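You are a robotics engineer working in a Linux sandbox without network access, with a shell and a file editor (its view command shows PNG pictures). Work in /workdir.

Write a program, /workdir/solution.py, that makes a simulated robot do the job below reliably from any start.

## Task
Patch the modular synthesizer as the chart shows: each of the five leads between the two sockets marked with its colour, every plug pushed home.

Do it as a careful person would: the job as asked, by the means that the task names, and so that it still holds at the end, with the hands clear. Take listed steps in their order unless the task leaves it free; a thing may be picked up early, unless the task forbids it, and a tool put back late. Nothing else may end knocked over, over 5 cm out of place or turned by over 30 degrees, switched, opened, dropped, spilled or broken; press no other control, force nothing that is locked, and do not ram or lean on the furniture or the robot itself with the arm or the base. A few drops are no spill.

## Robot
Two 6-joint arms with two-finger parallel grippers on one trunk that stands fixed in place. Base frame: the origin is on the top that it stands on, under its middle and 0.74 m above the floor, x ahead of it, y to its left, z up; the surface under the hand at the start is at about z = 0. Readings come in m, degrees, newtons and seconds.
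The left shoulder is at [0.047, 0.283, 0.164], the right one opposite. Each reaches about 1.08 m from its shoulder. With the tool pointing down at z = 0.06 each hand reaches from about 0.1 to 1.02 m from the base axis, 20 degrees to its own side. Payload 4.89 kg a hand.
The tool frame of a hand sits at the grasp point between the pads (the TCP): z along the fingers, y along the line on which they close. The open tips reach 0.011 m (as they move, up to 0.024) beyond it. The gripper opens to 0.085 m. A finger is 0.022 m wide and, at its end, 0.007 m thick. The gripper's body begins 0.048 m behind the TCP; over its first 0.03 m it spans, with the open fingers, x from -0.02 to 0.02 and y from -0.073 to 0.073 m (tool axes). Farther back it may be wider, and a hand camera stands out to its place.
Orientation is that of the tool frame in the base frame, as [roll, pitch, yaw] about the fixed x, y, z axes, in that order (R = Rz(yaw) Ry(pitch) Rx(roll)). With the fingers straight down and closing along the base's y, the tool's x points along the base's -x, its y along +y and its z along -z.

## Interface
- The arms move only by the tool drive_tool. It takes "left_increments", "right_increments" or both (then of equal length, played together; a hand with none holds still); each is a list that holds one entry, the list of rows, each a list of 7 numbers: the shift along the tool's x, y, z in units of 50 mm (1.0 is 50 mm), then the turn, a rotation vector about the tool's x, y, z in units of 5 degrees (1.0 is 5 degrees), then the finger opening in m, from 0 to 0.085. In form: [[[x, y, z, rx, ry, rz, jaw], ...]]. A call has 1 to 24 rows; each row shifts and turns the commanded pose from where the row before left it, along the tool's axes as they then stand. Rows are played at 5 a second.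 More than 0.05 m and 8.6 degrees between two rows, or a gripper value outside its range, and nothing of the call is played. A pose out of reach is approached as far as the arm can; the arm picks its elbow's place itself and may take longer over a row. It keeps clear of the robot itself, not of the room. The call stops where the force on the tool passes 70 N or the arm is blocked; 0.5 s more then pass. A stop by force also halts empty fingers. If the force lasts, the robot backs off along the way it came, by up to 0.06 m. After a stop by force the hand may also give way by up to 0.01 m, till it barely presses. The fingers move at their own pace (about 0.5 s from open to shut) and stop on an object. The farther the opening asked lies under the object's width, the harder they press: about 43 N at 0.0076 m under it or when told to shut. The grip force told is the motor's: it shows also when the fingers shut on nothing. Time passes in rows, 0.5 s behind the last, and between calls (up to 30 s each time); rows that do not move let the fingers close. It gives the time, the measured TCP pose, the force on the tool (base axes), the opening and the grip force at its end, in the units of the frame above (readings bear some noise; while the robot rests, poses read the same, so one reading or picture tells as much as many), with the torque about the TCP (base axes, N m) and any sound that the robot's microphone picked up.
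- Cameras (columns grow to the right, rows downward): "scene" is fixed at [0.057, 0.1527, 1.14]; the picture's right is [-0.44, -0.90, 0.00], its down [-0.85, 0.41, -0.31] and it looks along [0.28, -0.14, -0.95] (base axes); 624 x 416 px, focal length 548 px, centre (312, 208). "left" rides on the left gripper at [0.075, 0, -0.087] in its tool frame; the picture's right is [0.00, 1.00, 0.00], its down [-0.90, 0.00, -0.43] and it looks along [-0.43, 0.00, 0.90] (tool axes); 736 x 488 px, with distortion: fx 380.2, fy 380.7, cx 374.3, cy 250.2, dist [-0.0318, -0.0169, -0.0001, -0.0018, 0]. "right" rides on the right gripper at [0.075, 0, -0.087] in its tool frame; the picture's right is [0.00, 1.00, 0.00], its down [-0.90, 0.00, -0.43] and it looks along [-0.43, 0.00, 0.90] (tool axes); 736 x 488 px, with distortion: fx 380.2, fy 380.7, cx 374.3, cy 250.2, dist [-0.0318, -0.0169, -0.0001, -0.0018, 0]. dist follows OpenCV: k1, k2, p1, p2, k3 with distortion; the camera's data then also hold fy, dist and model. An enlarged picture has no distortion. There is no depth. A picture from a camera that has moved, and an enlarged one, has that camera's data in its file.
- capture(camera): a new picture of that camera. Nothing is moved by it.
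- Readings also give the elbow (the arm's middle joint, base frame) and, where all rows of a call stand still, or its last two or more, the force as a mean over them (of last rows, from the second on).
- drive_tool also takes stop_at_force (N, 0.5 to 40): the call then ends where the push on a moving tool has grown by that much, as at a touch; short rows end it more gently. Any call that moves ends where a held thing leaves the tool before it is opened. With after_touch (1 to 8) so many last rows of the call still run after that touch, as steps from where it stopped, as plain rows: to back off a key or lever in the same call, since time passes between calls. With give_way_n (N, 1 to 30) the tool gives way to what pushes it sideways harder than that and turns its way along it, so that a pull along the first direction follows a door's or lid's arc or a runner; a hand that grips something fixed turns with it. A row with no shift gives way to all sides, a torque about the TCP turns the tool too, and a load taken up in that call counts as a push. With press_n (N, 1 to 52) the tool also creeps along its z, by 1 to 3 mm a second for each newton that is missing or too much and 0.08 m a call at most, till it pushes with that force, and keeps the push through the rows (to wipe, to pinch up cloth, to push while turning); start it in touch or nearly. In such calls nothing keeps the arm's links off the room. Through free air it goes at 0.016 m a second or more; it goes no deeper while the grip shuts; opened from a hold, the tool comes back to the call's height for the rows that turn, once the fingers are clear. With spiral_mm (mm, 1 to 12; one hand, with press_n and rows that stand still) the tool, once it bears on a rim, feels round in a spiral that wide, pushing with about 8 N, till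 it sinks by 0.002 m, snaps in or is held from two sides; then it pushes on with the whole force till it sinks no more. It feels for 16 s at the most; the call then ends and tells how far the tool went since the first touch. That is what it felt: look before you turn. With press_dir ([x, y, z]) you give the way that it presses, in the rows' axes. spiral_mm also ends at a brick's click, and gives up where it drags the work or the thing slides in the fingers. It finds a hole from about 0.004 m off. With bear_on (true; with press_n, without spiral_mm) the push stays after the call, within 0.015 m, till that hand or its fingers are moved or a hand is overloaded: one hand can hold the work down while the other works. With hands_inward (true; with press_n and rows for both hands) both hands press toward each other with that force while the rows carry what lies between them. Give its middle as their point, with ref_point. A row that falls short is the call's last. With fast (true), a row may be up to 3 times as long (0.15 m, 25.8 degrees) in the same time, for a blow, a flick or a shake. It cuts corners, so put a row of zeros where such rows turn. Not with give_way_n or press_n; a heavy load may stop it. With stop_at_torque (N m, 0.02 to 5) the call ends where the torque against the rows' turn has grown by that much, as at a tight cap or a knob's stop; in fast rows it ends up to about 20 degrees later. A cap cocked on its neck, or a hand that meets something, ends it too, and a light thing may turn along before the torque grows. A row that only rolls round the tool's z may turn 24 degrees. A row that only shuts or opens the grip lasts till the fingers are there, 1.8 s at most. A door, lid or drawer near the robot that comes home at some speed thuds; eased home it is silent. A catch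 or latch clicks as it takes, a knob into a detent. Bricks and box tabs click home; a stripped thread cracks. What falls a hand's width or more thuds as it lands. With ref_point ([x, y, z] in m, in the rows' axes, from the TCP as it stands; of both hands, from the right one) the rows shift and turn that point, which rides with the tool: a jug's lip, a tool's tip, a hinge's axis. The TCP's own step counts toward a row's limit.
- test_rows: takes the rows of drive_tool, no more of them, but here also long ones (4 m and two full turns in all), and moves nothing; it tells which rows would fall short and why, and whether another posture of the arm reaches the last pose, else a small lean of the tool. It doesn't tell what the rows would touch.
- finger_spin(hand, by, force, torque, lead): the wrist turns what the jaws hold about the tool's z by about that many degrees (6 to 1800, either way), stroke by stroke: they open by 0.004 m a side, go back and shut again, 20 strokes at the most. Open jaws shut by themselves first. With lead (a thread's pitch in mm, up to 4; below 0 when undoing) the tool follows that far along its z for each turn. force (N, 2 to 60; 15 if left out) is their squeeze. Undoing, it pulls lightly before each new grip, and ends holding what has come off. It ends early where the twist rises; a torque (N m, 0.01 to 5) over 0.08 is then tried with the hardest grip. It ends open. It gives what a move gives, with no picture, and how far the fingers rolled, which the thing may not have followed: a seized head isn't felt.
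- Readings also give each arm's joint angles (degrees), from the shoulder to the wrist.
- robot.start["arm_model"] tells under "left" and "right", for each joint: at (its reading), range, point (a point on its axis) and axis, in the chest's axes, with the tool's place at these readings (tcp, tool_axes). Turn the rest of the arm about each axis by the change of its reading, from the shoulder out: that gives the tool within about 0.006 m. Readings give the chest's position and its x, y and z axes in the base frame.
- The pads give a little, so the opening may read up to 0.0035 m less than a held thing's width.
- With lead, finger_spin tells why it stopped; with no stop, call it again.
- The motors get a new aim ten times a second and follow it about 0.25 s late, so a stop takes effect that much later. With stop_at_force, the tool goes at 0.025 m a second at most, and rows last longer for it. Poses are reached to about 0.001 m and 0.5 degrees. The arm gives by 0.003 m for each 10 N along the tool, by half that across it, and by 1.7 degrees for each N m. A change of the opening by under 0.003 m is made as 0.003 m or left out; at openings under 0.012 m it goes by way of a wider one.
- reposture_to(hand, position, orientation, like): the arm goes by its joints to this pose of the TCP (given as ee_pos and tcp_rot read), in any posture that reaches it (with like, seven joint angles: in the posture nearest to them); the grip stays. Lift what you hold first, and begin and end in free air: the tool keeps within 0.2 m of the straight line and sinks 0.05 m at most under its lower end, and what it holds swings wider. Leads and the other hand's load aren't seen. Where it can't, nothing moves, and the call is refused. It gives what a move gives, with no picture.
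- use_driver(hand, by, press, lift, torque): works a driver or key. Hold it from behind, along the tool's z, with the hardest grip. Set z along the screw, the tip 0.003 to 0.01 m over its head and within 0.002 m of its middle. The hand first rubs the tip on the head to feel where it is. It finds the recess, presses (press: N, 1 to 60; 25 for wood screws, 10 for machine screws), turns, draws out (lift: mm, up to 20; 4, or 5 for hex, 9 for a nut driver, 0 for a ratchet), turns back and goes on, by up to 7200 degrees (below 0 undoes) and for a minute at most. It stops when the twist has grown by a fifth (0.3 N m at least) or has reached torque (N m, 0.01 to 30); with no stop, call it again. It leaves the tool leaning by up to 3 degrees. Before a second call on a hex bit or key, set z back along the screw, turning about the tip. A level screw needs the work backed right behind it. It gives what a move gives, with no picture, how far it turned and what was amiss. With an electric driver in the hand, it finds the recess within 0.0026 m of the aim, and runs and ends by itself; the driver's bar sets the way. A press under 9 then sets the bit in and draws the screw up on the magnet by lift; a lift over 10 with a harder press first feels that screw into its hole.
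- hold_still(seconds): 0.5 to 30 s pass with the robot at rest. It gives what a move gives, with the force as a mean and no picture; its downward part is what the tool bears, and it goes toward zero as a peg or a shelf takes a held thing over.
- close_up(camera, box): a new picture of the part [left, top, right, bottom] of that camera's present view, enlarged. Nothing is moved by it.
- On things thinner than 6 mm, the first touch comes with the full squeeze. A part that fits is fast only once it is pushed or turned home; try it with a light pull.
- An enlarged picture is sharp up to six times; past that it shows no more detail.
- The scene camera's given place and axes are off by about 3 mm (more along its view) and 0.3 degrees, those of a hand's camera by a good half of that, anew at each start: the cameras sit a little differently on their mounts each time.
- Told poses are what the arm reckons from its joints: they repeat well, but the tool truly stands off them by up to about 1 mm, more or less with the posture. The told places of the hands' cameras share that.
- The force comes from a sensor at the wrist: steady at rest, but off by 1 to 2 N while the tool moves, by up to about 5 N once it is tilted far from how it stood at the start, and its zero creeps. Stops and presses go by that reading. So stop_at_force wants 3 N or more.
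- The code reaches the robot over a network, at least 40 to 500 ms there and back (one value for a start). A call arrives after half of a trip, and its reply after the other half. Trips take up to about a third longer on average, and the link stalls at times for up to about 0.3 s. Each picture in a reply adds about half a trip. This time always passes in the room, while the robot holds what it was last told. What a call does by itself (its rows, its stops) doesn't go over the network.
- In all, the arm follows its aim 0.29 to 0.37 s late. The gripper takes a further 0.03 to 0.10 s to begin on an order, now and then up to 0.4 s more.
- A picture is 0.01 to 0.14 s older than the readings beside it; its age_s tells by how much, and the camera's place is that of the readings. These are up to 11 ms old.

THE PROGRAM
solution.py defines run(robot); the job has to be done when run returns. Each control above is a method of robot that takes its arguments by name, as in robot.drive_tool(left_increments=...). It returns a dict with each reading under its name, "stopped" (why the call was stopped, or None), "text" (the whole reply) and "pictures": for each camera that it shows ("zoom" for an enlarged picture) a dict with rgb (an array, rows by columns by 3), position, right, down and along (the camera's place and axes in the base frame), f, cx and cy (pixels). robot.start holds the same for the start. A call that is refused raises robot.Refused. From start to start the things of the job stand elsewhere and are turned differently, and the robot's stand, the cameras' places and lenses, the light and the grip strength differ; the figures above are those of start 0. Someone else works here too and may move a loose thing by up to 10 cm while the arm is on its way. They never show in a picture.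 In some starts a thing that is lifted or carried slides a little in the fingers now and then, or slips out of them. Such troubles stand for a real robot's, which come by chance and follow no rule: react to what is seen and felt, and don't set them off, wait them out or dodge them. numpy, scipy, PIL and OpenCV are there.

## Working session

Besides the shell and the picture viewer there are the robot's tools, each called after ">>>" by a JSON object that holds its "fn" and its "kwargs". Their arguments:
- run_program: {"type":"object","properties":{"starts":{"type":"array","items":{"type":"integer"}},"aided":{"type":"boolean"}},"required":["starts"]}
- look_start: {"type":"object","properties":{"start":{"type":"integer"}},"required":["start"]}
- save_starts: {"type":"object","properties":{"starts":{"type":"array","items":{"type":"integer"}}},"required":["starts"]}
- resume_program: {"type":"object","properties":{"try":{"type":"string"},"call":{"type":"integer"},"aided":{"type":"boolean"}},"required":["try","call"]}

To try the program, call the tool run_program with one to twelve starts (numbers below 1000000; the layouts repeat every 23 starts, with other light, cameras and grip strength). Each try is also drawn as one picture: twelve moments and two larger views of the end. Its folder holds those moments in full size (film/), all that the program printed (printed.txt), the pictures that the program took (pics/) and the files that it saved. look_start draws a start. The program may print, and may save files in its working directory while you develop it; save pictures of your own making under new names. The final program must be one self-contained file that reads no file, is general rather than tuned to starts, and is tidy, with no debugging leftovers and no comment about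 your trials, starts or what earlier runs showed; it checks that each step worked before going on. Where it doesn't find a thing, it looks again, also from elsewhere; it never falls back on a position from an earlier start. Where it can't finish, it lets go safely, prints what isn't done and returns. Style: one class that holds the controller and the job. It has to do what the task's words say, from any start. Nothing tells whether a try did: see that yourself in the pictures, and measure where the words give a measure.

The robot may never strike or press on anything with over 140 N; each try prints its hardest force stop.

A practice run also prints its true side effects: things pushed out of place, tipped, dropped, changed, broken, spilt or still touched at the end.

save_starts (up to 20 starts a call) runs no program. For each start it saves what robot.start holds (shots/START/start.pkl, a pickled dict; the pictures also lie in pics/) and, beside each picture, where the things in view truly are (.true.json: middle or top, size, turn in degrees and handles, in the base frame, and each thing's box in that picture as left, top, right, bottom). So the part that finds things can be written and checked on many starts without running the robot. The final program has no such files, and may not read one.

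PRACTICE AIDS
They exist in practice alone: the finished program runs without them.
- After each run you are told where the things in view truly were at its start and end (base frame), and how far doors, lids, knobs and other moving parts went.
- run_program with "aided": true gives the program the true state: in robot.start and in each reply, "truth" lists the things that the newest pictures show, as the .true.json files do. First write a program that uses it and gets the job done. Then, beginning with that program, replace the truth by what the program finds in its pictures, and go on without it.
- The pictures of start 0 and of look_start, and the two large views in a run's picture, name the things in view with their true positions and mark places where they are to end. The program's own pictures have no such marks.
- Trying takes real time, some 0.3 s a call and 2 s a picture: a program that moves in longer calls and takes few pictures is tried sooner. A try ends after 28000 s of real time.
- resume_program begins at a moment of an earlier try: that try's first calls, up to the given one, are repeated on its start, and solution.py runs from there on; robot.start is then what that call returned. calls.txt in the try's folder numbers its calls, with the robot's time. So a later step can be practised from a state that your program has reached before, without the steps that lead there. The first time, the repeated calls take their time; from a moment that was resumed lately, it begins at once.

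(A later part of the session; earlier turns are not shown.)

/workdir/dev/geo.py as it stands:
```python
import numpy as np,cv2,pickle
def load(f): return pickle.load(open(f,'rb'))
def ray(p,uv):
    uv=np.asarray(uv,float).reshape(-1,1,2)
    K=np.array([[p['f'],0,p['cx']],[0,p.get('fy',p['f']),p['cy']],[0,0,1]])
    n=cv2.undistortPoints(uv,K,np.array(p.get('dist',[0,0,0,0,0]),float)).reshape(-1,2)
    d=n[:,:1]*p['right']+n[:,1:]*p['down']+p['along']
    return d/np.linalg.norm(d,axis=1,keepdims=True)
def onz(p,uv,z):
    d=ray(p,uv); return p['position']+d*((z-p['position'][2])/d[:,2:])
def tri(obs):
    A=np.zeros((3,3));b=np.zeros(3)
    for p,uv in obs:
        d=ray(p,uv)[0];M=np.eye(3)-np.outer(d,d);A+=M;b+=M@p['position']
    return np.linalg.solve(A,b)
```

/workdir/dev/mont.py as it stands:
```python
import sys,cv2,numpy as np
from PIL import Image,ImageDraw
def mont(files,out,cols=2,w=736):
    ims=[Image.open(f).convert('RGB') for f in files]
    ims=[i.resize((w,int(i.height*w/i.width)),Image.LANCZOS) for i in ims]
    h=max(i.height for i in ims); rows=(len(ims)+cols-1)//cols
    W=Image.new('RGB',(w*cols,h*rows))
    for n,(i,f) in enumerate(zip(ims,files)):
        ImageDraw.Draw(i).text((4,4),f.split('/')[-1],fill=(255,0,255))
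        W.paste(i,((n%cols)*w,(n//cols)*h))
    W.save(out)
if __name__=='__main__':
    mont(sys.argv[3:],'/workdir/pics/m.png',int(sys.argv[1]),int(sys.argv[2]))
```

>>> {"fn": "run_program", "kwargs": {"starts": [1,3,5,8,9,11]}}

```text
start 1: the program ran to its end; ended at 58 s after 34 calls; force stops 0; side effects: none; picture: runs/007_start1/film.png
truly, at the start (base frame, m): yellow patch lead middle [0.446, 0.399, 0.006]; yellow patch plug middle [0.364, 0.302, 0.007], turned -25.0 degrees; yellow patch plug middle [0.403, 0.274, 0.007], turned -46.0 degrees; blue patch lead middle [0.241, -0.35, 0.003]; blue patch plug middle [0.187, -0.232, 0.007], turned 4.0 degrees; blue patch plug middle [0.233, -0.22, 0.007], turned -148.0 degrees; green patch lead middle [0.479, 0.393, 0.005]; green patch plug middle [0.512, 0.267, 0.007], turned -157.0 degrees; green patch plug middle [0.563, 0.292, 0.007], turned -152.0 degrees; purple patch lead middle [0.449, -0.444, 0.003]; purple patch plug middle [0.359, -0.35, 0.007], turned 11.0 degrees; purple patch plug middle [0.399, -0.324, 0.007], turned 16.0 degrees; patch chart middle [0.624, -0.019, 0.133], turned -92.0 degrees
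truly, at the end (base frame, m): red patch lead middle [0.089, 0.234, 0.003]; red patch plug middle [0.131, 0.112, 0.007], turned 63.0 degrees; red patch plug middle [0.173, 0.135, 0.007], turned -162.0 degrees; yellow patch lead middle [0.446, 0.399, 0.006]; yellow patch plug middle [0.364, 0.302, 0.007], turned -25.0 degrees; yellow patch plug middle [0.403, 0.274, 0.007], turned -46.0 degrees; blue patch lead middle [0.241, -0.35, 0.003]; blue patch plug middle [0.187, -0.232, 0.007], turned 4.0 degrees; blue patch plug middle [0.233, -0.22, 0.007], turned -148.0 degrees; green patch lead middle [0.479, 0.393, 0.005]; green patch plug middle [0.512, 0.267, 0.007], turned -157.0 degrees; green patch plug middle [0.563, 0.292, 0.007], turned -152.0 degrees; purple patch lead middle [0.449, -0.444, 0.003]; purple patch plug middle [0.359, -0.35, 0.007], turned 11.0 degrees; purple patch plug middle [0.399, -0.324, 0.007], turned 16.0 degrees
left t=2.2 err [-0.4 -0.1 -0.1] 0.22 F [0.7, -0.2, -0.6] w 0.0853 j [-20.2, -17.2, 0.0, 102.5, 85.5, 89.9, -20.2]
right t=4.5 err [-0.4  0.2 -0.2] 0.24 F [0.1, 0.0, -0.1] w 0.0853 j [-20.2, -17.2, 0.0, 102.6, 85.5, 89.8, -20.1]
left t=7.9 err [-0.5 -0.2 -0.2] 0.14 F [0.8, 0.9, -0.5] w 0.0853 j [41.8, -1.4, 0.0, 93.9, 92.4, 90.2, 41.8]
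left t=9.7 err [0.6 0.3 0.1] 0.35 F [1.1, 1.2, -1.2] w 0.0853 j [43.0, 0.5, 0.0, 105.0, 132.3, 112.6, 37.4]
left t=13.4 err [ 1.1 -0.5 -0.4] 0.22 F [1.2, -0.2, -0.2] w 0.0853 j [45.0, 5.2, 0.0, 106.7, 112.1, 90.1, -45.0]
left t=20.0 err [-0.8  0.  -0.9] 0.17 F [0.3, -1.0, 0.0] w 0.0853 j [39.8, -1.9, 0.0, 114.0, 112.0, 90.0, 129.9]
left t=23.4 err [0.6 0.4 0.5] 0.3 F [-0.3, -1.3, 1.0] w 0.0853 j [30.2, 18.9, 0.0, 88.9, 85.6, 77.5, 27.6]
left t=26.2 err [-1.5 -0.3  1.1] 0.33 F [0.0, -1.8, 0.4] w 0.0853 j [-2.0, -11.5, 0.0, 102.7, 66.0, 90.8, -1.5]
STOP stopped in row 7 (left hand): the arm was blocked (hand on something outside); the commanded pose is now the measured one
left t=29.5 err [-21.4  -1.1   0.1] 0.72 F [0.5, -0.8, -0.6] w 0.0853 j [-4.0, 18.7, 0.0, 70.7, 63.2, 91.7, -3.5]
left t=31.3 err [ 0.   0.1 -0.3] 0.32 F [1.0, -1.0, -0.7] w 0.0853 j [-20.3, -17.0, 0.0, 102.5, 85.3, 89.7, -20.2]
right t=34.7 err [-0.9  0.7 -0.3] 0.17 F [0.5, 0.0, 0.2] w 0.0853 j [41.9, -1.4, 0.0, 93.9, 92.5, 90.1, 42.0]
right t=36.5 err [ 0.7 -0.4 -0.1] 0.52 F [-1.5, 0.4, 0.6] w 0.0853 j [42.9, 0.5, 0.0, 105.0, 132.3, 112.4, 37.5]
right t=40.2 err [ 0.9 -0.5 -1.1] 0.44 F [0.1, 0.0, 0.3] w 0.0853 j [45.1, 5.3, 0.0, 106.7, 111.9, 90.4, -45.0]
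right t=46.8 err [-0.2 -0.2 -1.1] 0.25 F [-0.4, 0.7, 0.5] w 0.0853 j [39.5, -2.0, 0.0, 114.1, 112.2, 89.8, 129.4]
right t=50.3 err [0.6 0.5 0.2] 0.19 F [-0.3, -0.4, 0.4] w 0.0853 j [30.3, 19.0, 0.0, 88.8, 85.6, 77.5, 27.8]
right t=53.1 err [-0.1 -0.2  0.8] 0.23 F [0.3, -0.2, 0.2] w 0.0853 j [-2.1, -11.1, 0.0, 102.5, 65.8, 90.8, -1.7]
STOP stopped in row 7 (right hand): the arm was blocked (hand on something outside); the commanded pose is now the measured one
right t=55.7 err [-8.   1.5  1. ] 0.43 F [-0.4, -0.2, 0.3] w 0.0853 j [-3.8, 20.3, 0.0, 68.3, 63.0, 91.7, -3.8]
right t=57.7 err [0.  0.8 0.7] 0.28 F [0.1, 0.1, 0.2] w 0.0853 j [-19.9, -16.8, 0.0, 102.1, 85.1, 90.0, -20.1]
real 41.410937786102295

start 3: the program ran to its end; ended at 60 s after 34 calls; force stops 0; side effects: none; picture: runs/007_start3/film.png
truly, at the start (base frame, m): red patch lead middle [0.171, 0.248, 0.003]; yellow patch lead middle [0.39, 0.399, 0.003]; yellow patch plug middle [0.355, 0.274, 0.007], turned 14.0 degrees; yellow patch plug middle [0.403, 0.27, 0.007], turned 168.0 degrees; blue patch lead middle [0.221, -0.422, 0.003]; blue patch plug middle [0.248, -0.295, 0.007], turned -32.0 degrees; blue patch plug middle [0.292, -0.313, 0.007], turned 175.0 degrees; green patch lead middle [0.485, 0.354, 0.003]; green patch plug middle [0.453, 0.229, 0.007], turned 125.0 degrees; green patch plug middle [0.5, 0.226, 0.007], turned 142.0 degrees; purple patch lead middle [0.47, -0.394, 0.003]; purple patch plug middle [0.409, -0.279, 0.007], turned -5.0 degrees; purple patch plug middle [0.455, -0.265, 0.007], turned 0.0 degrees; patch chart middle [0.634, 0.104, 0.133], turned -90.0 degrees
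truly, at the end (base frame, m): red patch lead middle [0.171, 0.248, 0.003]; yellow patch lead middle [0.39, 0.399, 0.003]; yellow patch plug middle [0.355, 0.274, 0.007], turned 14.0 degrees; yellow patch plug middle [0.403, 0.27, 0.007], turned 168.0 degrees; blue patch lead middle [0.221, -0.422, 0.003]; blue patch plug middle [0.248, -0.295, 0.007], turned -32.0 degrees; blue patch plug middle [0.292, -0.313, 0.007], turned 175.0 degrees; green patch lead middle [0.485, 0.354, 0.003]; green patch plug middle [0.453, 0.229, 0.007], turned 125.0 degrees; green patch plug middle [0.5, 0.226, 0.007], turned 142.0 degrees; purple patch lead middle [0.47, -0.394, 0.003]; purple patch plug middle [0.409, -0.279, 0.007], turned -5.0 degrees; purple patch plug middle [0.455, -0.265, 0.007], turned 0.0 degrees
left t=1.6 err [-0.2  0.   0. ] 0.22 F [0.6, -0.1, -0.5] w 0.0851 j [-20.2, -17.2, 0.0, 102.5, 85.5, 89.8, -20.2]
right t=4.3 err [ 0.  -0.3  0.4] 0.25 F [0.0, 0.1, 0.4] w 0.0851 j [-20.3, -17.1, 0.0, 102.4, 85.4, 89.8, -20.4]
left t=7.8 err [ 0.9 -0.8 -0.2] 0.1 F [0.8, 0.6, -1.4] w 0.0851 j [41.7, -1.3, 0.0, 93.8, 92.5, 90.1, 41.7]
left t=9.8 err [0.  1.1 0.3] 0.21 F [-0.3, -0.5, -1.1] w 0.0851 j [43.1, 0.5, 0.0, 105.0, 132.2, 113.0, 37.7]
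left t=13.6 err [-0.2 -0.5 -0.6] 0.37 F [0.7, -0.9, 0.0] w 0.0851 j [45.1, 5.0, 0.0, 106.9, 112.3, 90.0, -45.0]
left t=20.3 err [ 0.4  0.6 -0.6] 0.32 F [0.7, -0.7, -1.0] w 0.0851 j [39.6, -1.9, 0.0, 113.9, 111.9, 89.9, 129.3]
left t=23.9 err [-0.5  0.1  0.7] 0.29 F [0.2, -0.6, -0.4] w 0.0851 j [30.2, 19.0, 0.0, 88.7, 85.2, 77.4, 28.0]
left t=26.9 err [-0.2  0.1 -0.1] 0.52 F [-0.4, 0.7, -0.8] w 0.0851 j [-2.2, -11.5, 0.0, 102.9, 66.4, 90.7, -1.8]
STOP stopped in row 7 (left hand): the arm was blocked (hand on something outside); the commanded pose is now the measured one
left t=30.2 err [-22.7  -4.2  -0.6] 1.07 F [0.5, 0.7, -0.8] w 0.0851 j [-3.8, 18.8, 0.0, 70.7, 63.0, 91.5, -3.6]
left t=32.2 err [ 0.3  0.1 -0.2] 0.1 F [0.5, 0.5, -0.2] w 0.0851 j [-20.1, -17.1, 0.0, 102.5, 85.6, 90.0, -20.1]
right t=35.7 err [-0.3 -0.1 -1.2] 0.1 F [0.0, 0.1, -0.4] w 0.0851 j [41.7, -1.5, 0.0, 94.1, 92.7, 90.0, 41.7]
right t=37.7 err [ 0.3 -0.3  0.6] 0.44 F [-0.4, -0.2, -0.4] w 0.0851 j [43.0, 0.5, 0.0, 104.7, 131.9, 112.6, 37.7]
right t=41.5 err [ 0.6 -0.9 -0.5] 0.54 F [-0.1, 0.0, -0.3] w 0.0851 j [45.2, 5.2, 0.0, 106.6, 111.8, 90.6, -45.0]
right t=48.2 err [-0.5 -0.1 -1.2] 0.0 F [-0.1, 0.6, -0.7] w 0.0851 j [39.7, -1.9, 0.0, 114.0, 112.1, 90.0, 129.8]
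right t=51.8 err [ 0.5 -0.   0.6] 0.43 F [0.3, 0.5, 0.4] w 0.0851 j [30.1, 18.8, 0.0, 89.1, 85.8, 77.3, 27.7]
right t=54.8 err [0.7 0.  0.5] 0.13 F [-0.1, 0.6, 0.9] w 0.0851 j [-2.0, -11.1, 0.0, 102.6, 66.1, 90.8, -1.7]
STOP stopped in row 7 (right hand): the arm was blocked; the commanded pose is now the measured one
right t=57.4 err [-6.9  2.1  0.4] 0.19 F [0.0, -0.1, 1.3] w 0.0851 j [-3.7, 20.3, 0.0, 68.4, 63.4, 91.7, -3.3]
right t=59.5 err [ 0.5 -0.2  0.7] 0.46 F [-0.1, 0.4, -0.4] w 0.0851 j [-19.9, -16.7, 0.0, 101.9, 84.9, 90.2, -19.7]
real 41.77762961387634

start 5: the program ran to its end; ended at 56 s after 34 calls; force stops 1, the hardest at 70 N; side effects: none; picture: runs/007_start5/film.png
truly, at the start (base frame, m): red patch lead middle [0.224, 0.353, 0.003]; red patch plug middle [0.133, 0.26, 0.007], turned -1.0 degrees; red patch plug middle [0.173, 0.234, 0.007], turned 134.0 degrees; yellow patch lead middle [0.396, 0.376, 0.003]; yellow patch plug middle [0.306, 0.281, 0.007], turned -14.0 degrees; yellow patch plug middle [0.348, 0.257, 0.007], turned 136.0 degrees; blue patch lead middle [0.21, -0.298, 0.003]; blue patch plug middle [0.117, -0.207, 0.007], turned 25.0 degrees; blue patch plug middle [0.157, -0.18, 0.007], turned -127.0 degrees; green patch lead middle [0.488, 0.386, 0.003]; green patch plug middle [0.45, 0.264, 0.007], turned 39.0 degrees; green patch plug middle [0.497, 0.255, 0.007], turned 141.0 degrees; purple patch lead middle [0.396, -0.424, 0.003]; purple patch plug middle [0.336, -0.309, 0.007], turned -6.0 degrees; purple patch plug middle [0.382, -0.295, 0.007], turned 0.0 degrees; patch chart middle [0.543, -0.015, 0.133], turned -93.0 degrees
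truly, at the end (base frame, m): red patch lead middle [0.224, 0.353, 0.003]; red patch plug middle [0.133, 0.26, 0.007], turned -1.0 degrees; red patch plug middle [0.173, 0.234, 0.007], turned 134.0 degrees; yellow patch lead middle [0.396, 0.376, 0.003]; yellow patch plug middle [0.306, 0.281, 0.007], turned -14.0 degrees; yellow patch plug middle [0.348, 0.257, 0.007], turned 136.0 degrees; blue patch lead middle [0.21, -0.298, 0.003]; blue patch plug middle [0.117, -0.207, 0.007], turned 25.0 degrees; blue patch plug middle [0.157, -0.18, 0.007], turned -127.0 degrees; green patch lead middle [0.488, 0.386, 0.003]; green patch plug middle [0.45, 0.264, 0.007], turned 39.0 degrees; green patch plug middle [0.497, 0.255, 0.007], turned 141.0 degrees; purple patch lead middle [0.396, -0.424, 0.003]; purple patch plug middle [0.336, -0.309, 0.007], turned -6.0 degrees; purple patch plug middle [0.382, -0.295, 0.007], turned 0.0 degrees
left t=1.3 err [-0.3 -0.2 -0.5] 0.17 F [0.0, -0.8, 0.2] w 0.0853 j [-20.2, -17.1, 0.0, 102.6, 85.5, 89.8, -20.2]
right t=3.5 err [-0.3 -0.2 -0.5] 0.37 F [-0.6, 0.1, -0.4] w 0.0853 j [-20.3, -17.2, 0.0, 102.6, 85.6, 89.7, -20.2]
left t=7.0 err [ 0.4 -0.3  0.5] 0.14 F [-0.4, -0.1, 0.5] w 0.0853 j [41.7, -1.3, 0.0, 93.7, 92.3, 90.0, 41.7]
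left t=8.8 err [1.  0.6 0. ] 0.32 F [-0.1, 1.7, 0.1] w 0.0853 j [43.0, 0.6, 0.0, 104.9, 132.3, 112.7, 37.8]
left t=12.4 err [ 0.4  0.1 -1. ] 0.51 F [0.4, -0.4, 0.2] w 0.0853 j [45.2, 5.3, 0.0, 106.6, 111.8, 90.5, -44.7]
left t=18.9 err [-0.4 -0.5 -1. ] 0.42 F [-0.5, -0.2, -0.1] w 0.0853 j [39.6, -2.0, 0.0, 114.3, 112.5, 89.8, 129.8]
left t=22.4 err [0.4 0.4 0.3] 0.25 F [-0.4, -2.3, -0.4] w 0.0853 j [30.1, 19.0, 0.0, 88.8, 85.4, 77.3, 27.7]
left t=25.2 err [-0.7 -0.   0.8] 0.21 F [0.3, -2.8, -0.5] w 0.0853 j [-1.9, -11.3, 0.0, 102.7, 66.1, 90.9, -1.7]
STOP stopped in row 7 (left hand): the force on the tool passed its limit at 70 N (the readings are from after the stop); the commanded pose is now the measured one
left t=27.3 err [-57.3  -7.    0.7] 0.37 F [-0.3, -2.8, -0.7] w 0.0853 j [-3.5, 13.5, 0.0, 77.4, 65.2, 91.8, -3.1]
left t=29.5 err [0.4 0.1 0. ] 0.24 F [0.0, -0.2, -0.1] w 0.0853 j [-20.1, -17.0, 0.0, 102.4, 85.4, 89.9, -20.0]
right t=32.9 err [ 0.1  0.5 -0.5] 0.24 F [-0.9, -0.8, 0.2] w 0.0853 j [41.8, -1.5, 0.0, 94.1, 92.7, 90.0, 41.9]
right t=34.8 err [-0.3 -0.2  0.1] 0.54 F [-2.3, 0.6, 0.2] w 0.0853 j [43.0, 0.5, 0.0, 104.9, 132.1, 112.5, 37.2]
right t=38.4 err [ 1.1  1.1 -1.1] 0.61 F [-0.8, 0.6, -0.5] w 0.0853 j [45.2, 5.2, 0.0, 106.8, 112.5, 90.3, -44.9]
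right t=45.0 err [-0.1 -0.4 -0.7] 0.32 F [-0.8, 0.5, -0.2] w 0.0853 j [39.7, -1.9, 0.0, 114.0, 111.9, 90.0, 130.0]
right t=48.4 err [ 0.4  0.1 -0.1] 0.37 F [0.6, 0.0, -0.3] w 0.0853 j [30.2, 19.1, 0.0, 88.7, 85.4, 77.5, 27.4]
right t=51.3 err [-1.2  0.7  1.6] 0.4 F [0.5, 0.1, -0.5] w 0.0853 j [-2.0, -11.5, 0.0, 102.7, 65.9, 90.7, -1.6]
STOP stopped in row 7 (right hand): the arm was blocked (hand on something outside); the commanded pose is now the measured one
right t=54.2 err [-73.9   9.3   2.9] 1.19 F [1.0, 0.0, -1.2] w 0.0853 j [-3.3, 11.7, 0.0, 79.3, 64.5, 91.9, -3.1]
right t=55.9 err [-0.3 -0.4  0.1] 0.22 F [0.4, 0.4, -0.3] w 0.0853 j [-20.3, -17.0, 0.0, 102.3, 85.2, 89.8, -20.3]
real 40.117576599121094

start 8: the program ran to its end; ended at 61 s after 34 calls; force stops 0; side effects: none; picture: runs/007_start8/film.png
truly, at the start (base frame, m): red patch lead middle [0.235, 0.349, 0.003]; red patch plug middle [0.233, 0.219, 0.007], turned 43.0 degrees; red patch plug middle [0.281, 0.227, 0.007], turned 178.0 degrees; yellow patch lead middle [0.341, 0.415, 0.003]; yellow patch plug middle [0.333, 0.286, 0.007], turned 26.0 degrees; yellow patch plug middle [0.381, 0.292, 0.007], turned -180.0 degrees; blue patch lead middle [0.305, -0.466, 0.005]; blue patch plug middle [0.272, -0.341, 0.007], turned -176.0 degrees; blue patch plug middle [0.332, -0.335, 0.007], turned -180.0 degrees; green patch lead middle [0.56, 0.379, 0.003]; green patch plug middle [0.486, 0.272, 0.007], turned 105.0 degrees; green patch plug middle [0.53, 0.253, 0.007], turned 122.0 degrees; purple patch lead middle [0.36, -0.406, 0.003]; purple patch plug middle [0.393, -0.286, 0.007], turned 157.0 degrees; purple patch plug middle [0.444, -0.299, 0.007], turned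 -54.0 degrees; patch chart middle [0.613, -0.028, 0.133], turned -91.0 degrees
truly, at the end (base frame, m): red patch lead middle [0.235, 0.349, 0.003]; red patch plug middle [0.233, 0.219, 0.007], turned 43.0 degrees; red patch plug middle [0.281, 0.227, 0.007], turned 178.0 degrees; yellow patch lead middle [0.341, 0.415, 0.003]; yellow patch plug middle [0.333, 0.286, 0.007], turned 26.0 degrees; yellow patch plug middle [0.381, 0.292, 0.007], turned -180.0 degrees; blue patch lead middle [0.305, -0.466, 0.005]; blue patch plug middle [0.272, -0.341, 0.007], turned -176.0 degrees; blue patch plug middle [0.332, -0.335, 0.007], turned -180.0 degrees; green patch lead middle [0.56, 0.379, 0.003]; green patch plug middle [0.486, 0.272, 0.007], turned 105.0 degrees; green patch plug middle [0.53, 0.253, 0.007], turned 122.0 degrees; purple patch lead middle [0.36, -0.406, 0.003]; purple patch plug middle [0.393, -0.286, 0.007], turned 157.0 degrees; purple patch plug middle [0.444, -0.299, 0.007], turned -54.0 degrees
left t=1.5 err [-0.5  0.6  0.2] 0.1 F [0.1, 0.5, -0.4] w 0.0853 j [-20.3, -17.1, 0.0, 102.4, 85.3, 89.9, -20.2]
right t=4.1 err [-0.3 -0.5  0.5] 0.24 F [-0.1, 0.2, 0.2] w 0.0853 j [-20.4, -17.2, 0.0, 102.4, 85.3, 89.7, -20.3]
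left t=7.6 err [ 0.1  0.1 -0.6] 0.1 F [0.0, 0.3, 0.0] w 0.0853 j [41.7, -1.4, 0.0, 93.9, 92.4, 90.1, 41.8]
left t=9.6 err [ 0.4 -0.1  1.2] 0.1 F [-0.3, -1.4, -1.3] w 0.0853 j [43.1, 0.6, 0.0, 104.8, 132.3, 112.9, 37.6]
left t=13.4 err [ 0.5  0.2 -0.5] 0.35 F [0.3, 0.3, 0.0] w 0.0853 j [45.0, 5.1, 0.0, 106.9, 112.2, 90.0, -44.9]
left t=20.3 err [ 0.  -0.5 -0.9] 0.25 F [0.8, -0.4, 0.2] w 0.0853 j [39.7, -1.8, 0.0, 113.9, 112.0, 90.0, 129.9]
left t=23.9 err [-0.2 -0.   0.4] 0.15 F [0.6, 0.5, 1.1] w 0.0853 j [30.2, 18.9, 0.0, 88.9, 85.5, 77.4, 27.7]
left t=27.0 err [ 0.5 -0.6  1.5] 0.12 F [0.9, 0.4, 0.5] w 0.0853 j [-1.8, -11.1, 0.0, 102.4, 65.9, 90.9, -1.7]
STOP stopped in row 7 (left hand): the arm was blocked (hand on something outside); the commanded pose is now the measured one
left t=30.4 err [-19.8  -0.8  -0.5] 0.5 F [0.6, 0.3, 0.8] w 0.0853 j [-3.9, 18.7, 0.0, 70.7, 63.7, 92.0, -3.5]
left t=32.5 err [-0.3  0.  -0.4] 0.28 F [0.4, 0.5, -0.1] w 0.0853 j [-20.3, -17.2, 0.0, 102.6, 85.6, 89.7, -20.3]
right t=35.9 err [-1.   0.3 -0.8] 0.17 F [0.1, 0.2, 0.3] w 0.0853 j [41.9, -1.5, 0.0, 94.0, 92.6, 90.1, 42.0]
right t=37.9 err [ 0.5 -0.3  0.1] 0.26 F [-0.2, 0.1, 0.6] w 0.0853 j [43.0, 0.6, 0.0, 104.9, 132.2, 112.8, 37.4]
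right t=41.7 err [-0.3  0.5 -0.6] 0.32 F [0.0, 0.0, 0.4] w 0.0853 j [45.2, 5.1, 0.0, 106.8, 112.2, 90.2, -44.8]
right t=48.5 err [ 0.5  0.  -1.2] 0.17 F [-0.1, 0.3, 0.4] w 0.0853 j [39.6, -1.9, 0.0, 114.1, 112.3, 89.9, 129.5]
right t=52.1 err [ 0.3 -0.5  0.1] 0.08 F [0.0, 0.1, 0.2] w 0.0853 j [30.1, 18.9, 0.0, 88.9, 85.5, 77.4, 27.7]
right t=55.1 err [-0.8  0.   1.2] 0.21 F [0.0, -0.3, 0.1] w 0.0853 j [-2.1, -11.2, 0.0, 102.5, 65.7, 90.7, -1.8]
STOP stopped in row 7 (right hand): the arm was blocked (hand on something outside); the commanded pose is now the measured one
right t=58.5 err [-22.    2.2   1.6] 0.82 F [0.1, 0.3, -0.2] w 0.0853 j [-3.9, 18.7, 0.0, 70.6, 63.0, 91.7, -3.3]
right t=60.5 err [-0.4  0.2  0.1] 0.46 F [-0.2, 0.3, 0.4] w 0.0853 j [-20.3, -17.3, 0.0, 102.6, 85.6, 89.7, -20.1]
real 41.69958019256592

start 9: the program ran to its end; ended at 63 s after 34 calls; force stops 0; side effects: none; picture: runs/007_start9/film.png
truly, at the start (base frame, m): red patch lead middle [0.331, 0.402, 0.004]; red patch plug middle [0.245, 0.304, 0.007], turned 150.0 degrees; red patch plug middle [0.287, 0.279, 0.007], turned 148.0 degrees; yellow patch lead middle [0.346, 0.41, 0.006]; yellow patch plug middle [0.352, 0.281, 0.007], turned -90.0 degrees; yellow patch plug middle [0.401, 0.291, 0.007], turned 35.0 degrees; blue patch lead middle [0.201, -0.361, 0.003]; blue patch plug middle [0.163, -0.236, 0.007], turned -3.0 degrees; blue patch plug middle [0.21, -0.231, 0.007], turned -156.0 degrees; green patch lead middle [0.516, 0.387, 0.003]; green patch plug middle [0.482, 0.262, 0.007], turned 124.0 degrees; green patch plug middle [0.53, 0.258, 0.007], turned 141.0 degrees; purple patch lead middle [0.306, -0.437, 0.003]; purple patch plug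 middle [0.329, -0.31, 0.007], turned -44.0 degrees; purple patch plug middle [0.374, -0.327, 0.007], turned -39.0 degrees; patch chart middle [0.634, -0.059, 0.133], turned -90.0 degrees
truly, at the end (base frame, m): red patch lead middle [0.331, 0.402, 0.004]; red patch plug middle [0.245, 0.304, 0.007], turned 150.0 degrees; red patch plug middle [0.287, 0.279, 0.007], turned 148.0 degrees; yellow patch lead middle [0.346, 0.41, 0.006]; yellow patch plug middle [0.352, 0.281, 0.007], turned -90.0 degrees; yellow patch plug middle [0.401, 0.291, 0.007], turned 35.0 degrees; blue patch lead middle [0.201, -0.361, 0.003]; blue patch plug middle [0.163, -0.236, 0.007], turned -3.0 degrees; blue patch plug middle [0.21, -0.231, 0.007], turned -156.0 degrees; green patch lead middle [0.516, 0.387, 0.003]; green patch plug middle [0.482, 0.262, 0.007], turned 124.0 degrees; green patch plug middle [0.53, 0.258, 0.007], turned 141.0 degrees; purple patch lead middle [0.306, -0.437, 0.003]; purple patch plug middle [0.329, -0.31, 0.007], turned -44.0 degrees; purple patch plug middle [0.374, -0.327, 0.007], turned -39.0 degrees
left t=1.4 err [-0.7  0.7 -0.3] 0.32 F [0.2, -0.3, -0.1] w 0.0852 j [-20.4, -17.2, 0.0, 102.5, 85.2, 89.7, -20.4]
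right t=4.2 err [-0.2 -0.9  0. ] 0.22 F [0.9, -0.4, 0.6] w 0.0852 j [-20.4, -17.2, 0.0, 102.5, 85.5, 89.8, -20.4]
left t=7.8 err [-0.7  0.2 -0.8] 0.17 F [-0.1, 0.5, 0.2] w 0.0852 j [41.7, -1.5, 0.0, 94.0, 92.5, 90.0, 41.8]
left t=10.1 err [0.1 0.3 0.4] 0.51 F [-1.5, 1.7, -3.3] w 0.0852 j [43.0, 0.4, 0.0, 105.1, 132.7, 112.6, 37.0]
left t=14.1 err [ 0.8 -0.4 -1.1] 0.24 F [0.3, 0.5, 0.2] w 0.0852 j [45.1, 5.3, 0.0, 106.6, 112.0, 90.3, -44.8]
left t=21.2 err [-0.5 -0.7 -0.2] 0.33 F [0.1, -0.4, -0.1] w 0.0852 j [39.8, -1.8, 0.0, 113.8, 111.9, 90.0, 130.1]
left t=25.0 err [ 0.3  0.6 -0.3] 0.31 F [0.8, -1.4, 1.1] w 0.0852 j [30.1, 18.9, 0.0, 89.0, 85.7, 77.4, 27.5]
left t=28.3 err [-0.8 -0.8  0.6] 0.4 F [0.9, -1.9, 1.2] w 0.0852 j [-1.9, -11.5, 0.0, 102.8, 66.2, 90.8, -1.6]
STOP stopped in row 7 (left hand): the arm was blocked; the commanded pose is now the measured one
left t=31.2 err [-7.1 -0.8 -0.5] 0.29 F [0.6, -1.4, 1.4] w 0.0852 j [-4.0, 20.4, 0.0, 68.5, 63.2, 91.6, -3.6]
left t=33.8 err [-0.7 -0.2  0.4] 0.32 F [0.6, -0.2, -0.1] w 0.0852 j [-20.0, -16.9, 0.0, 102.2, 84.9, 90.1, -19.9]
right t=37.3 err [ 0.2 -0.4 -0.6] 0.2 F [0.2, -1.0, -0.2] w 0.0852 j [41.7, -1.5, 0.0, 94.1, 92.7, 90.1, 41.7]
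right t=39.7 err [ 0.  -0.3 -0.6] 0.14 F [-0.6, -2.0, 0.6] w 0.0852 j [43.1, 0.5, 0.0, 105.1, 132.5, 112.8, 37.5]
right t=43.8 err [-0.4 -0.3  0. ] 0.17 F [-0.1, -0.8, 0.1] w 0.0852 j [45.0, 5.1, 0.0, 106.5, 111.5, 90.0, -45.1]
right t=50.8 err [ 0.5 -0.4  0.1] 0.3 F [0.1, -0.1, 0.4] w 0.0852 j [39.7, -1.9, 0.0, 113.8, 111.7, 90.1, 129.9]
right t=54.7 err [-0.3  0.8  0.5] 0.2 F [0.5, -0.6, -0.4] w 0.0852 j [30.2, 19.1, 0.0, 88.7, 85.3, 77.3, 27.7]
right t=58.0 err [-0.5 -0.6  0. ] 0.62 F [0.2, 0.0, -0.7] w 0.0852 j [-2.1, -11.6, 0.0, 103.0, 66.5, 90.8, -2.1]
STOP stopped in row 7 (right hand): the arm was blocked (hand on something outside); the commanded pose is now the measured one
right t=60.9 err [-8.8  2.2 -0.3] 0.57 F [-0.1, 0.7, -0.9] w 0.0852 j [-3.7, 20.4, 0.0, 68.4, 62.9, 91.8, -3.5]
right t=63.3 err [ 0.4 -0.3  0.2] 0.17 F [0.0, -0.7, -0.7] w 0.0852 j [-20.0, -16.9, 0.0, 102.3, 85.2, 90.1, -20.1]
real 44.08945417404175

start 11: the program ran to its end; ended at 60 s after 34 calls; force stops 0; side effects: none; picture: runs/007_start11/film.png
truly, at the start (base frame, m): red patch lead middle [0.264, 0.417, 0.003]; red patch plug middle [0.246, 0.288, 0.007], turned 36.0 degrees; yellow patch lead middle [0.342, 0.478, 0.003]; yellow patch plug middle [0.332, 0.349, 0.007], turned 26.0 degrees; yellow patch plug middle [0.379, 0.354, 0.007], turned 179.0 degrees; blue patch lead middle [0.259, -0.393, 0.003]; blue patch plug middle [0.27, -0.263, 0.007], turned -26.0 degrees; blue patch plug middle [0.316, -0.276, 0.007], turned -178.0 degrees; green patch lead middle [0.534, 0.468, 0.003]; green patch plug middle [0.447, 0.371, 0.007], turned 97.0 degrees; green patch plug middle [0.488, 0.346, 0.007], turned 115.0 degrees; purple patch lead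 middle [0.36, -0.377, 0.003]; purple patch plug middle [0.395, -0.252, 0.007], turned -51.0 degrees; purple patch plug middle [0.438, -0.273, 0.007], turned -44.0 degrees; patch chart middle [0.622, 0.041, 0.133], turned -90.0 degrees
truly, at the end (base frame, m): red patch lead middle [0.264, 0.417, 0.003]; red patch plug middle [0.246, 0.288, 0.007], turned 36.0 degrees; red patch plug middle [0.294, 0.29, 0.007], turned 171.0 degrees; yellow patch lead middle [0.342, 0.478, 0.003]; yellow patch plug middle [0.332, 0.349, 0.007], turned 26.0 degrees; yellow patch plug middle [0.379, 0.354, 0.007], turned 179.0 degrees; blue patch lead middle [0.259, -0.393, 0.003]; blue patch plug middle [0.27, -0.263, 0.007], turned -26.0 degrees; blue patch plug middle [0.316, -0.276, 0.007], turned -178.0 degrees; green patch lead middle [0.534, 0.468, 0.003]; green patch plug middle [0.447, 0.371, 0.007], turned 97.0 degrees; green patch plug middle [0.488, 0.346, 0.007], turned 115.0 degrees; purple patch lead middle [0.36, -0.377, 0.003]; purple patch plug middle [0.395, -0.252, 0.007], turned -51.0 degrees; purple patch plug middle [0.438, -0.273, 0.007], turned -44.0 degrees
left t=1.4 err [ 0.  -0.2 -0.1] 0.1 F [0.1, 0.2, -0.2] w 0.085 j [-20.2, -17.1, 0.0, 102.5, 85.5, 89.9, -20.2]
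right t=4.2 err [-0.3  0.  -0.5] 0.14 F [0.6, 0.1, 0.2] w 0.085 j [-20.1, -17.1, 0.0, 102.6, 85.6, 89.9, -20.2]
left t=7.7 err [ 0.  -0.3  0.5] 0.1 F [0.3, 0.4, 0.5] w 0.085 j [41.7, -1.4, 0.0, 93.8, 92.4, 90.1, 41.7]
left t=9.7 err [ 0.5  0.  -0.4] 0.21 F [-0.5, -0.3, 1.3] w 0.085 j [43.1, 0.6, 0.0, 105.0, 132.5, 112.9, 37.7]
left t=13.5 err [-0.4  0.8 -0.2] 0.24 F [0.0, -0.2, 0.9] w 0.085 j [45.0, 5.0, 0.0, 106.9, 112.0, 90.0, -45.2]
left t=20.3 err [-0.2 -0.3  0.4] 0.33 F [0.2, -0.1, -0.2] w 0.085 j [39.7, -1.9, 0.0, 113.8, 111.8, 90.0, 130.0]
left t=23.9 err [ 0.  -0.3 -0.2] 0.15 F [-0.3, 0.8, -0.9] w 0.085 j [30.2, 19.0, 0.0, 88.9, 85.6, 77.4, 27.8]
left t=26.9 err [ 0.8 -0.6 -0.1] 0.28 F [0.3, 0.0, -1.0] w 0.085 j [-1.9, -11.0, 0.0, 102.5, 66.0, 90.8, -2.0]
STOP stopped in row 7 (left hand): the arm was blocked; the commanded pose is now the measured one
left t=29.5 err [-7.6  0.9  1.4] 0.28 F [0.5, 0.4, -0.7] w 0.085 j [-4.1, 20.3, 0.0, 68.3, 63.0, 91.7, -3.5]
left t=31.6 err [ 0.  -0.3  0.6] 0.25 F [0.2, 0.3, 0.1] w 0.085 j [-20.0, -16.9, 0.0, 102.2, 85.2, 90.1, -20.2]
right t=35.0 err [-0.6  0.2 -1.3] 0.37 F [0.5, 0.0, -0.2] w 0.085 j [41.9, -1.4, 0.0, 94.1, 92.8, 90.3, 41.8]
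right t=37.0 err [ 1.1 -0.9  0.1] 0.59 F [-1.0, 1.2, 0.7] w 0.085 j [42.9, 0.6, 0.0, 104.8, 132.0, 112.5, 37.9]
right t=40.8 err [-0.2 -0.3 -0.5] 0.37 F [0.3, -0.1, 0.2] w 0.085 j [45.2, 5.2, 0.0, 106.7, 111.8, 90.3, -44.9]
right t=47.5 err [ 0.8  0.  -0.8] 0.22 F [-0.2, 0.5, 0.4] w 0.085 j [39.6, -1.8, 0.0, 113.9, 112.0, 90.0, 129.4]
right t=51.1 err [-0.3 -0.3  0.4] 0.09 F [-0.1, -1.3, -0.4] w 0.085 j [30.3, 18.9, 0.0, 88.9, 85.5, 77.5, 27.8]
right t=54.3 err [-1.  -1.  -0.6] 0.21 F [0.9, -0.6, 0.1] w 0.085 j [-2.2, -11.3, 0.0, 102.9, 66.0, 90.8, -2.0]
STOP stopped in row 7 (right hand): the arm was blocked (hand on something outside); the commanded pose is now the measured one
right t=57.7 err [-22.4   2.3   1.6] 0.78 F [1.3, -0.5, -1.4] w 0.085 j [-4.0, 18.6, 0.0, 70.7, 63.0, 91.5, -3.5]
right t=59.7 err [-0.2 -0.2 -0.1] 0.22 F [0.5, -0.4, -0.3] w 0.085 j [-20.1, -17.0, 0.0, 102.4, 85.4, 90.1, -19.9]
real 40.78623104095459
```

```bash
cd /workdir; ls runs; for d in runs/0*; do grep -H -E "STOP|real|Error" $d/printed.txt 2>/dev/null | cut -c1-200; done; ls -l --time-style=full-iso runs/*/printed.txt
```

```text
002_start1
003_start0
004_start0
005_start0
006_start0
007_start1
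007_start11
007_start3
007_start5
007_start8
007_start9
runs/004_start0/printed.txt:STOP stopped in row 1 (left hand): the force on the tool changed by as much as was asked; the commanded pose now lies on the row's line, as far along as the tool got
runs/007_start1/printed.txt:STOP stopped in row 7 (left hand): the arm was blocked (hand on something outside); the commanded pose is now the measured one
runs/007_start1/printed.txt:STOP stopped in row 7 (right hand): the arm was blocked (hand on something outside); the commanded pose is now the measured one
runs/007_start1/printed.txt:real 41.410937786102295
runs/007_start11/printed.txt:STOP stopped in row 7 (left hand): the arm was blocked; the commanded pose is now the measured one
runs/007_start11/printed.txt:STOP stopped in row 7 (right hand): the arm was blocked (hand on something outside); the commanded pose is now the measured one
runs/007_start11/printed.txt:real 40.78623104095459
runs/007_start3/printed.txt:STOP stopped in row 7 (left hand): the arm was blocked (hand on something outside); the commanded pose is now the measured one
runs/007_start3/printed.txt:STOP stopped in row 7 (right hand): the arm was blocked; the commanded pose is now the measured one
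runs/007_start3/printed.txt:real 41.77762961387634
runs/007_start5/printed.txt:STOP stopped in row 7 (left hand): the force on the tool passed its limit at 70 N (the readings are from after the stop); the commanded pose is now the measured one
runs/007_start5/printed.txt:STOP stopped in row 7 (right hand): the arm was blocked (hand on something outside); the commanded pose is now the measured one
runs/007_start5/printed.txt:real 40.117576599121094
runs/007_start8/printed.txt:STOP stopped in row 7 (left hand): the arm was blocked (hand on something outside); the commanded pose is now the measured one
runs/007_start8/printed.txt:STOP stopped in row 7 (right hand): the arm was blocked (hand on something outside); the commanded pose is now the measured one
runs/007_start8/printed.txt:real 41.69958019256592
runs/007_start9/printed.txt:STOP stopped in row 7 (left hand): the arm was blocked; the commanded pose is now the measured one
runs/007_start9/printed.txt:STOP stopped in row 7 (right hand): the arm was blocked (hand on something outside); the commanded pose is now the measured one
runs/007_start9/printed.txt:real 44.08945417404175
-rw-r--r-- 1 agent agent 2517 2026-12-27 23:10:35.496823820 +0000 runs/003_start0/printed.txt
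-rw-r--r-- 1 agent agent 2664 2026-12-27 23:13:27.939638518 +0000 runs/004_start0/printed.txt
-rw-r--r-- 1 agent agent 4909 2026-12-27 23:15:49.947643708 +0000 runs/005_start0/printed.txt
-rw-r--r-- 1 agent agent 5066 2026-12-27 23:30:14.971675324 +0000 runs/006_start0/printed.txt
-rw-r--r-- 1 agent agent 2292 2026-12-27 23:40:29.263697776 +0000 runs/007_start1/printed.txt
-rw-r--r-- 1 agent agent 2256 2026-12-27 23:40:19.999697437 +0000 runs/007_start11/printed.txt
-rw-r--r-- 1 agent agent 2271 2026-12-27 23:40:21.191697481 +0000 runs/007_start3/printed.txt
-rw-r--r-- 1 agent agent 2345 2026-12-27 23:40:18.975697400 +0000 runs/007_start5/printed.txt
-rw-r--r-- 1 agent agent 2293 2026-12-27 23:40:29.712148807 +0000 runs/007_start8/printed.txt
-rw-r--r-- 1 agent agent 2272 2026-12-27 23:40:23.451697564 +0000 runs/007_start9/printed.txt
```

```bash
cd /workdir/runs
python3 ../dev/mont.py 4 480 $(for s in 3 5 9; do echo 007_start$s/left_v1.png 007_start$s/left_chart.png 007_start$s/left_s1.png 007_start$s/right_s1.png; done)  007_start8/left_v2.png 007_start8/right_v3.png 007_start8/left_v4.png 007_start8/left_s2.png
```

```text
(no output)
```

View /workdir/pics/m.png

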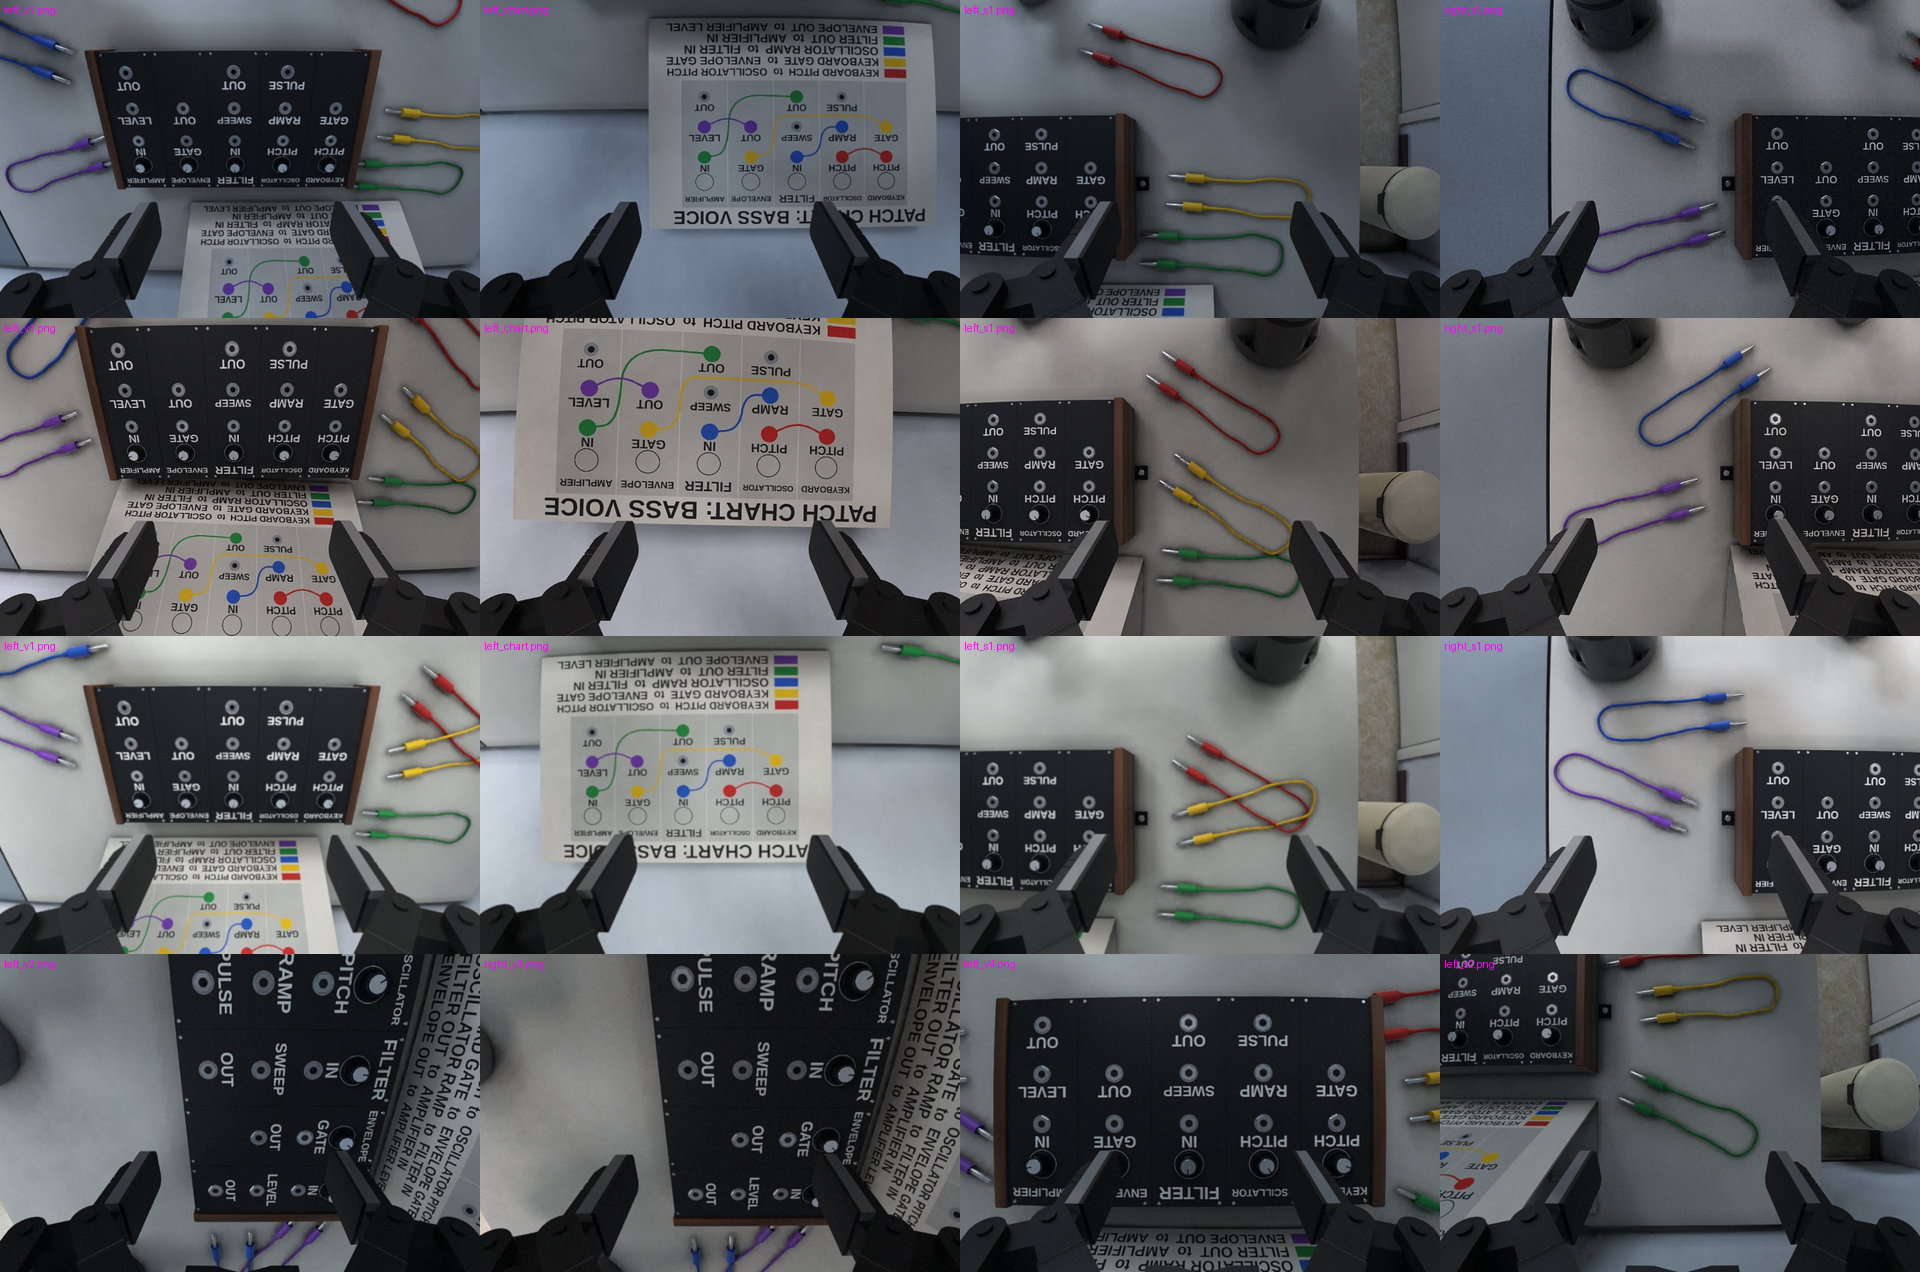

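```bash
cd /workdir/dev; cat > col.py <<'EOF'
from lib import *
from geo import *
import json,colorsys,glob
def proj(p,X):
    d=np.atleast_2d(X)-p['position']; c=np.stack([d@p['right'],d@p['down'],d@p['along']],1)
    K=np.array([[p['f'],0,p['cx']],[0,p.get('fy',p['f']),p['cy']],[0,0,1]])
    return cv2.projectPoints(c,np.zeros(3),np.zeros(3),K,np.array(p.get('dist',[0]*5),float))[0].reshape(-1,2)
def wb(rgb):
    f=cv2.blur(rgb.astype(np.float32),(5,5))[::4,::4].reshape(-1,3); v=f.max(1); s=1-f.min(1)/(v+1)
    m=(s<.35)&(v>np.percentile(v,40))&(v<250); g=np.median(f[m]/f[m].mean(1,keepdims=True),0); return g
for s in [1,3,5,8,9,11]:
    th=json.load(open(f'../shots/{s}/pics/000_scene.true.json'))['things']
    for n in ['left_s1','right_s1']:
        p=load(f'../runs/007_start{s}/{n}.pkl'); g=wb(p['rgb']); out=[]
        seen=set()
        for t in th:
            if 'plug' in t['name'] and t['name'] not in seen:
                u,v=proj(p,np.array(t['centre']))[0]
                if 5<u<730 and 5<v<300:
                    c=p['rgb'][int(v)-1:int(v)+2,int(u)-1:int(u)+2].reshape(-1,3).mean(0)/g
                    h,sa,va=colorsys.rgb_to_hsv(*c); out.append('%s %d %.2f %d'%(t['name'][:3],h*360,sa,va)); seen.add(t['name'])
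        print(s,n,g.round(2),out)
for s,uv in[(3,(1128-960,200)),(5,(1130-960,480-318)),(9,(1128-960,800-636))]:
    p=load(f'../runs/007_start{s}/left_s1.pkl');g=wb(p['rgb']);u,v=[int(k*736/480) for k in uv]
    for du in(-4,0,4,8):
        c=p['rgb'][v-3:v+4,u+du-1:u+du+2].reshape(-1,3).mean(0)/g; h,sa,va=colorsys.rgb_to_hsv(*c); print('wood',int(h*360),round(sa,2),int(va),end='; ')
    print()
for f,uv in [('hoverz0',(368,440)),('hover0',(376,290)),('hover0',(378,340)),('ho_near0',(375,300)),('ho_near0',(375,345)),('ho_near0',(375,400)),('inz0',(375,450))]:
    p=load(f'../runs/006_start0/{f}.pkl');print(f,p['rgb'][uv[1],uv[0]],wb(p['rgb']).round(2))
EOF
python3 col.py
```

```text
1 left_s1 [1.04 1.   0.96] ['yel 45 0.84 160']
1 right_s1 [1.   1.01 0.99] ['blu 223 0.80 80', 'pur 265 0.64 81']
3 left_s1 [0.93 1.   1.07] ['yel 43 0.76 153']
3 right_s1 [0.95 0.99 1.06] ['blu 222 0.74 100']
5 left_s1 [1.02 1.   0.98] ['red 0 0.73 104', 'yel 43 0.81 128']
5 right_s1 [1.02 0.99 0.98] ['blu 225 0.68 136', 'pur 267 0.62 117']
8 left_s1 [0.95 1.01 1.03] ['red 358 0.67 110', 'yel 43 0.82 128']
8 right_s1 [1. 1. 1.] ['blu 223 0.76 95']
9 left_s1 [0.99 1.01 0.99] ['red 0 0.73 141', 'yel 45 0.81 172']
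9 right_s1 [0.99 1.   1.01] ['blu 223 0.76 126', 'pur 267 0.62 153']
11 left_s1 [1.02 1.   0.99] ['red 0 0.74 111', 'yel 44 0.83 147']
11 right_s1 [0.98 0.99 1.03] ['blu 223 0.74 157']
wood 18 0.47 36; wood 17 0.37 32; wood 15 0.29 26; wood 16 0.32 30; 
wood 17 0.32 35; wood 17 0.29 35; wood 18 0.25 29; wood 6 0.1 19; 
wood 19 0.4 63; wood 19 0.33 52; wood 22 0.33 56; wood 17 0.23 44; 
hoverz0 [243 249 147] [0.96 0.98 1.06]
hover0 [213 171  28] [1.02 1.   0.97]
hover0 [180 144  38] [1.02 1.   0.97]
ho_near0 [116  88  13] [1.02 1.01 0.97]
ho_near0 [107  85  16] [1.02 1.01 0.97]
ho_near0 [87 69 11] [1.02 1.01 0.97]
inz0 [252 252 168] [0.97 0.98 1.06]
```

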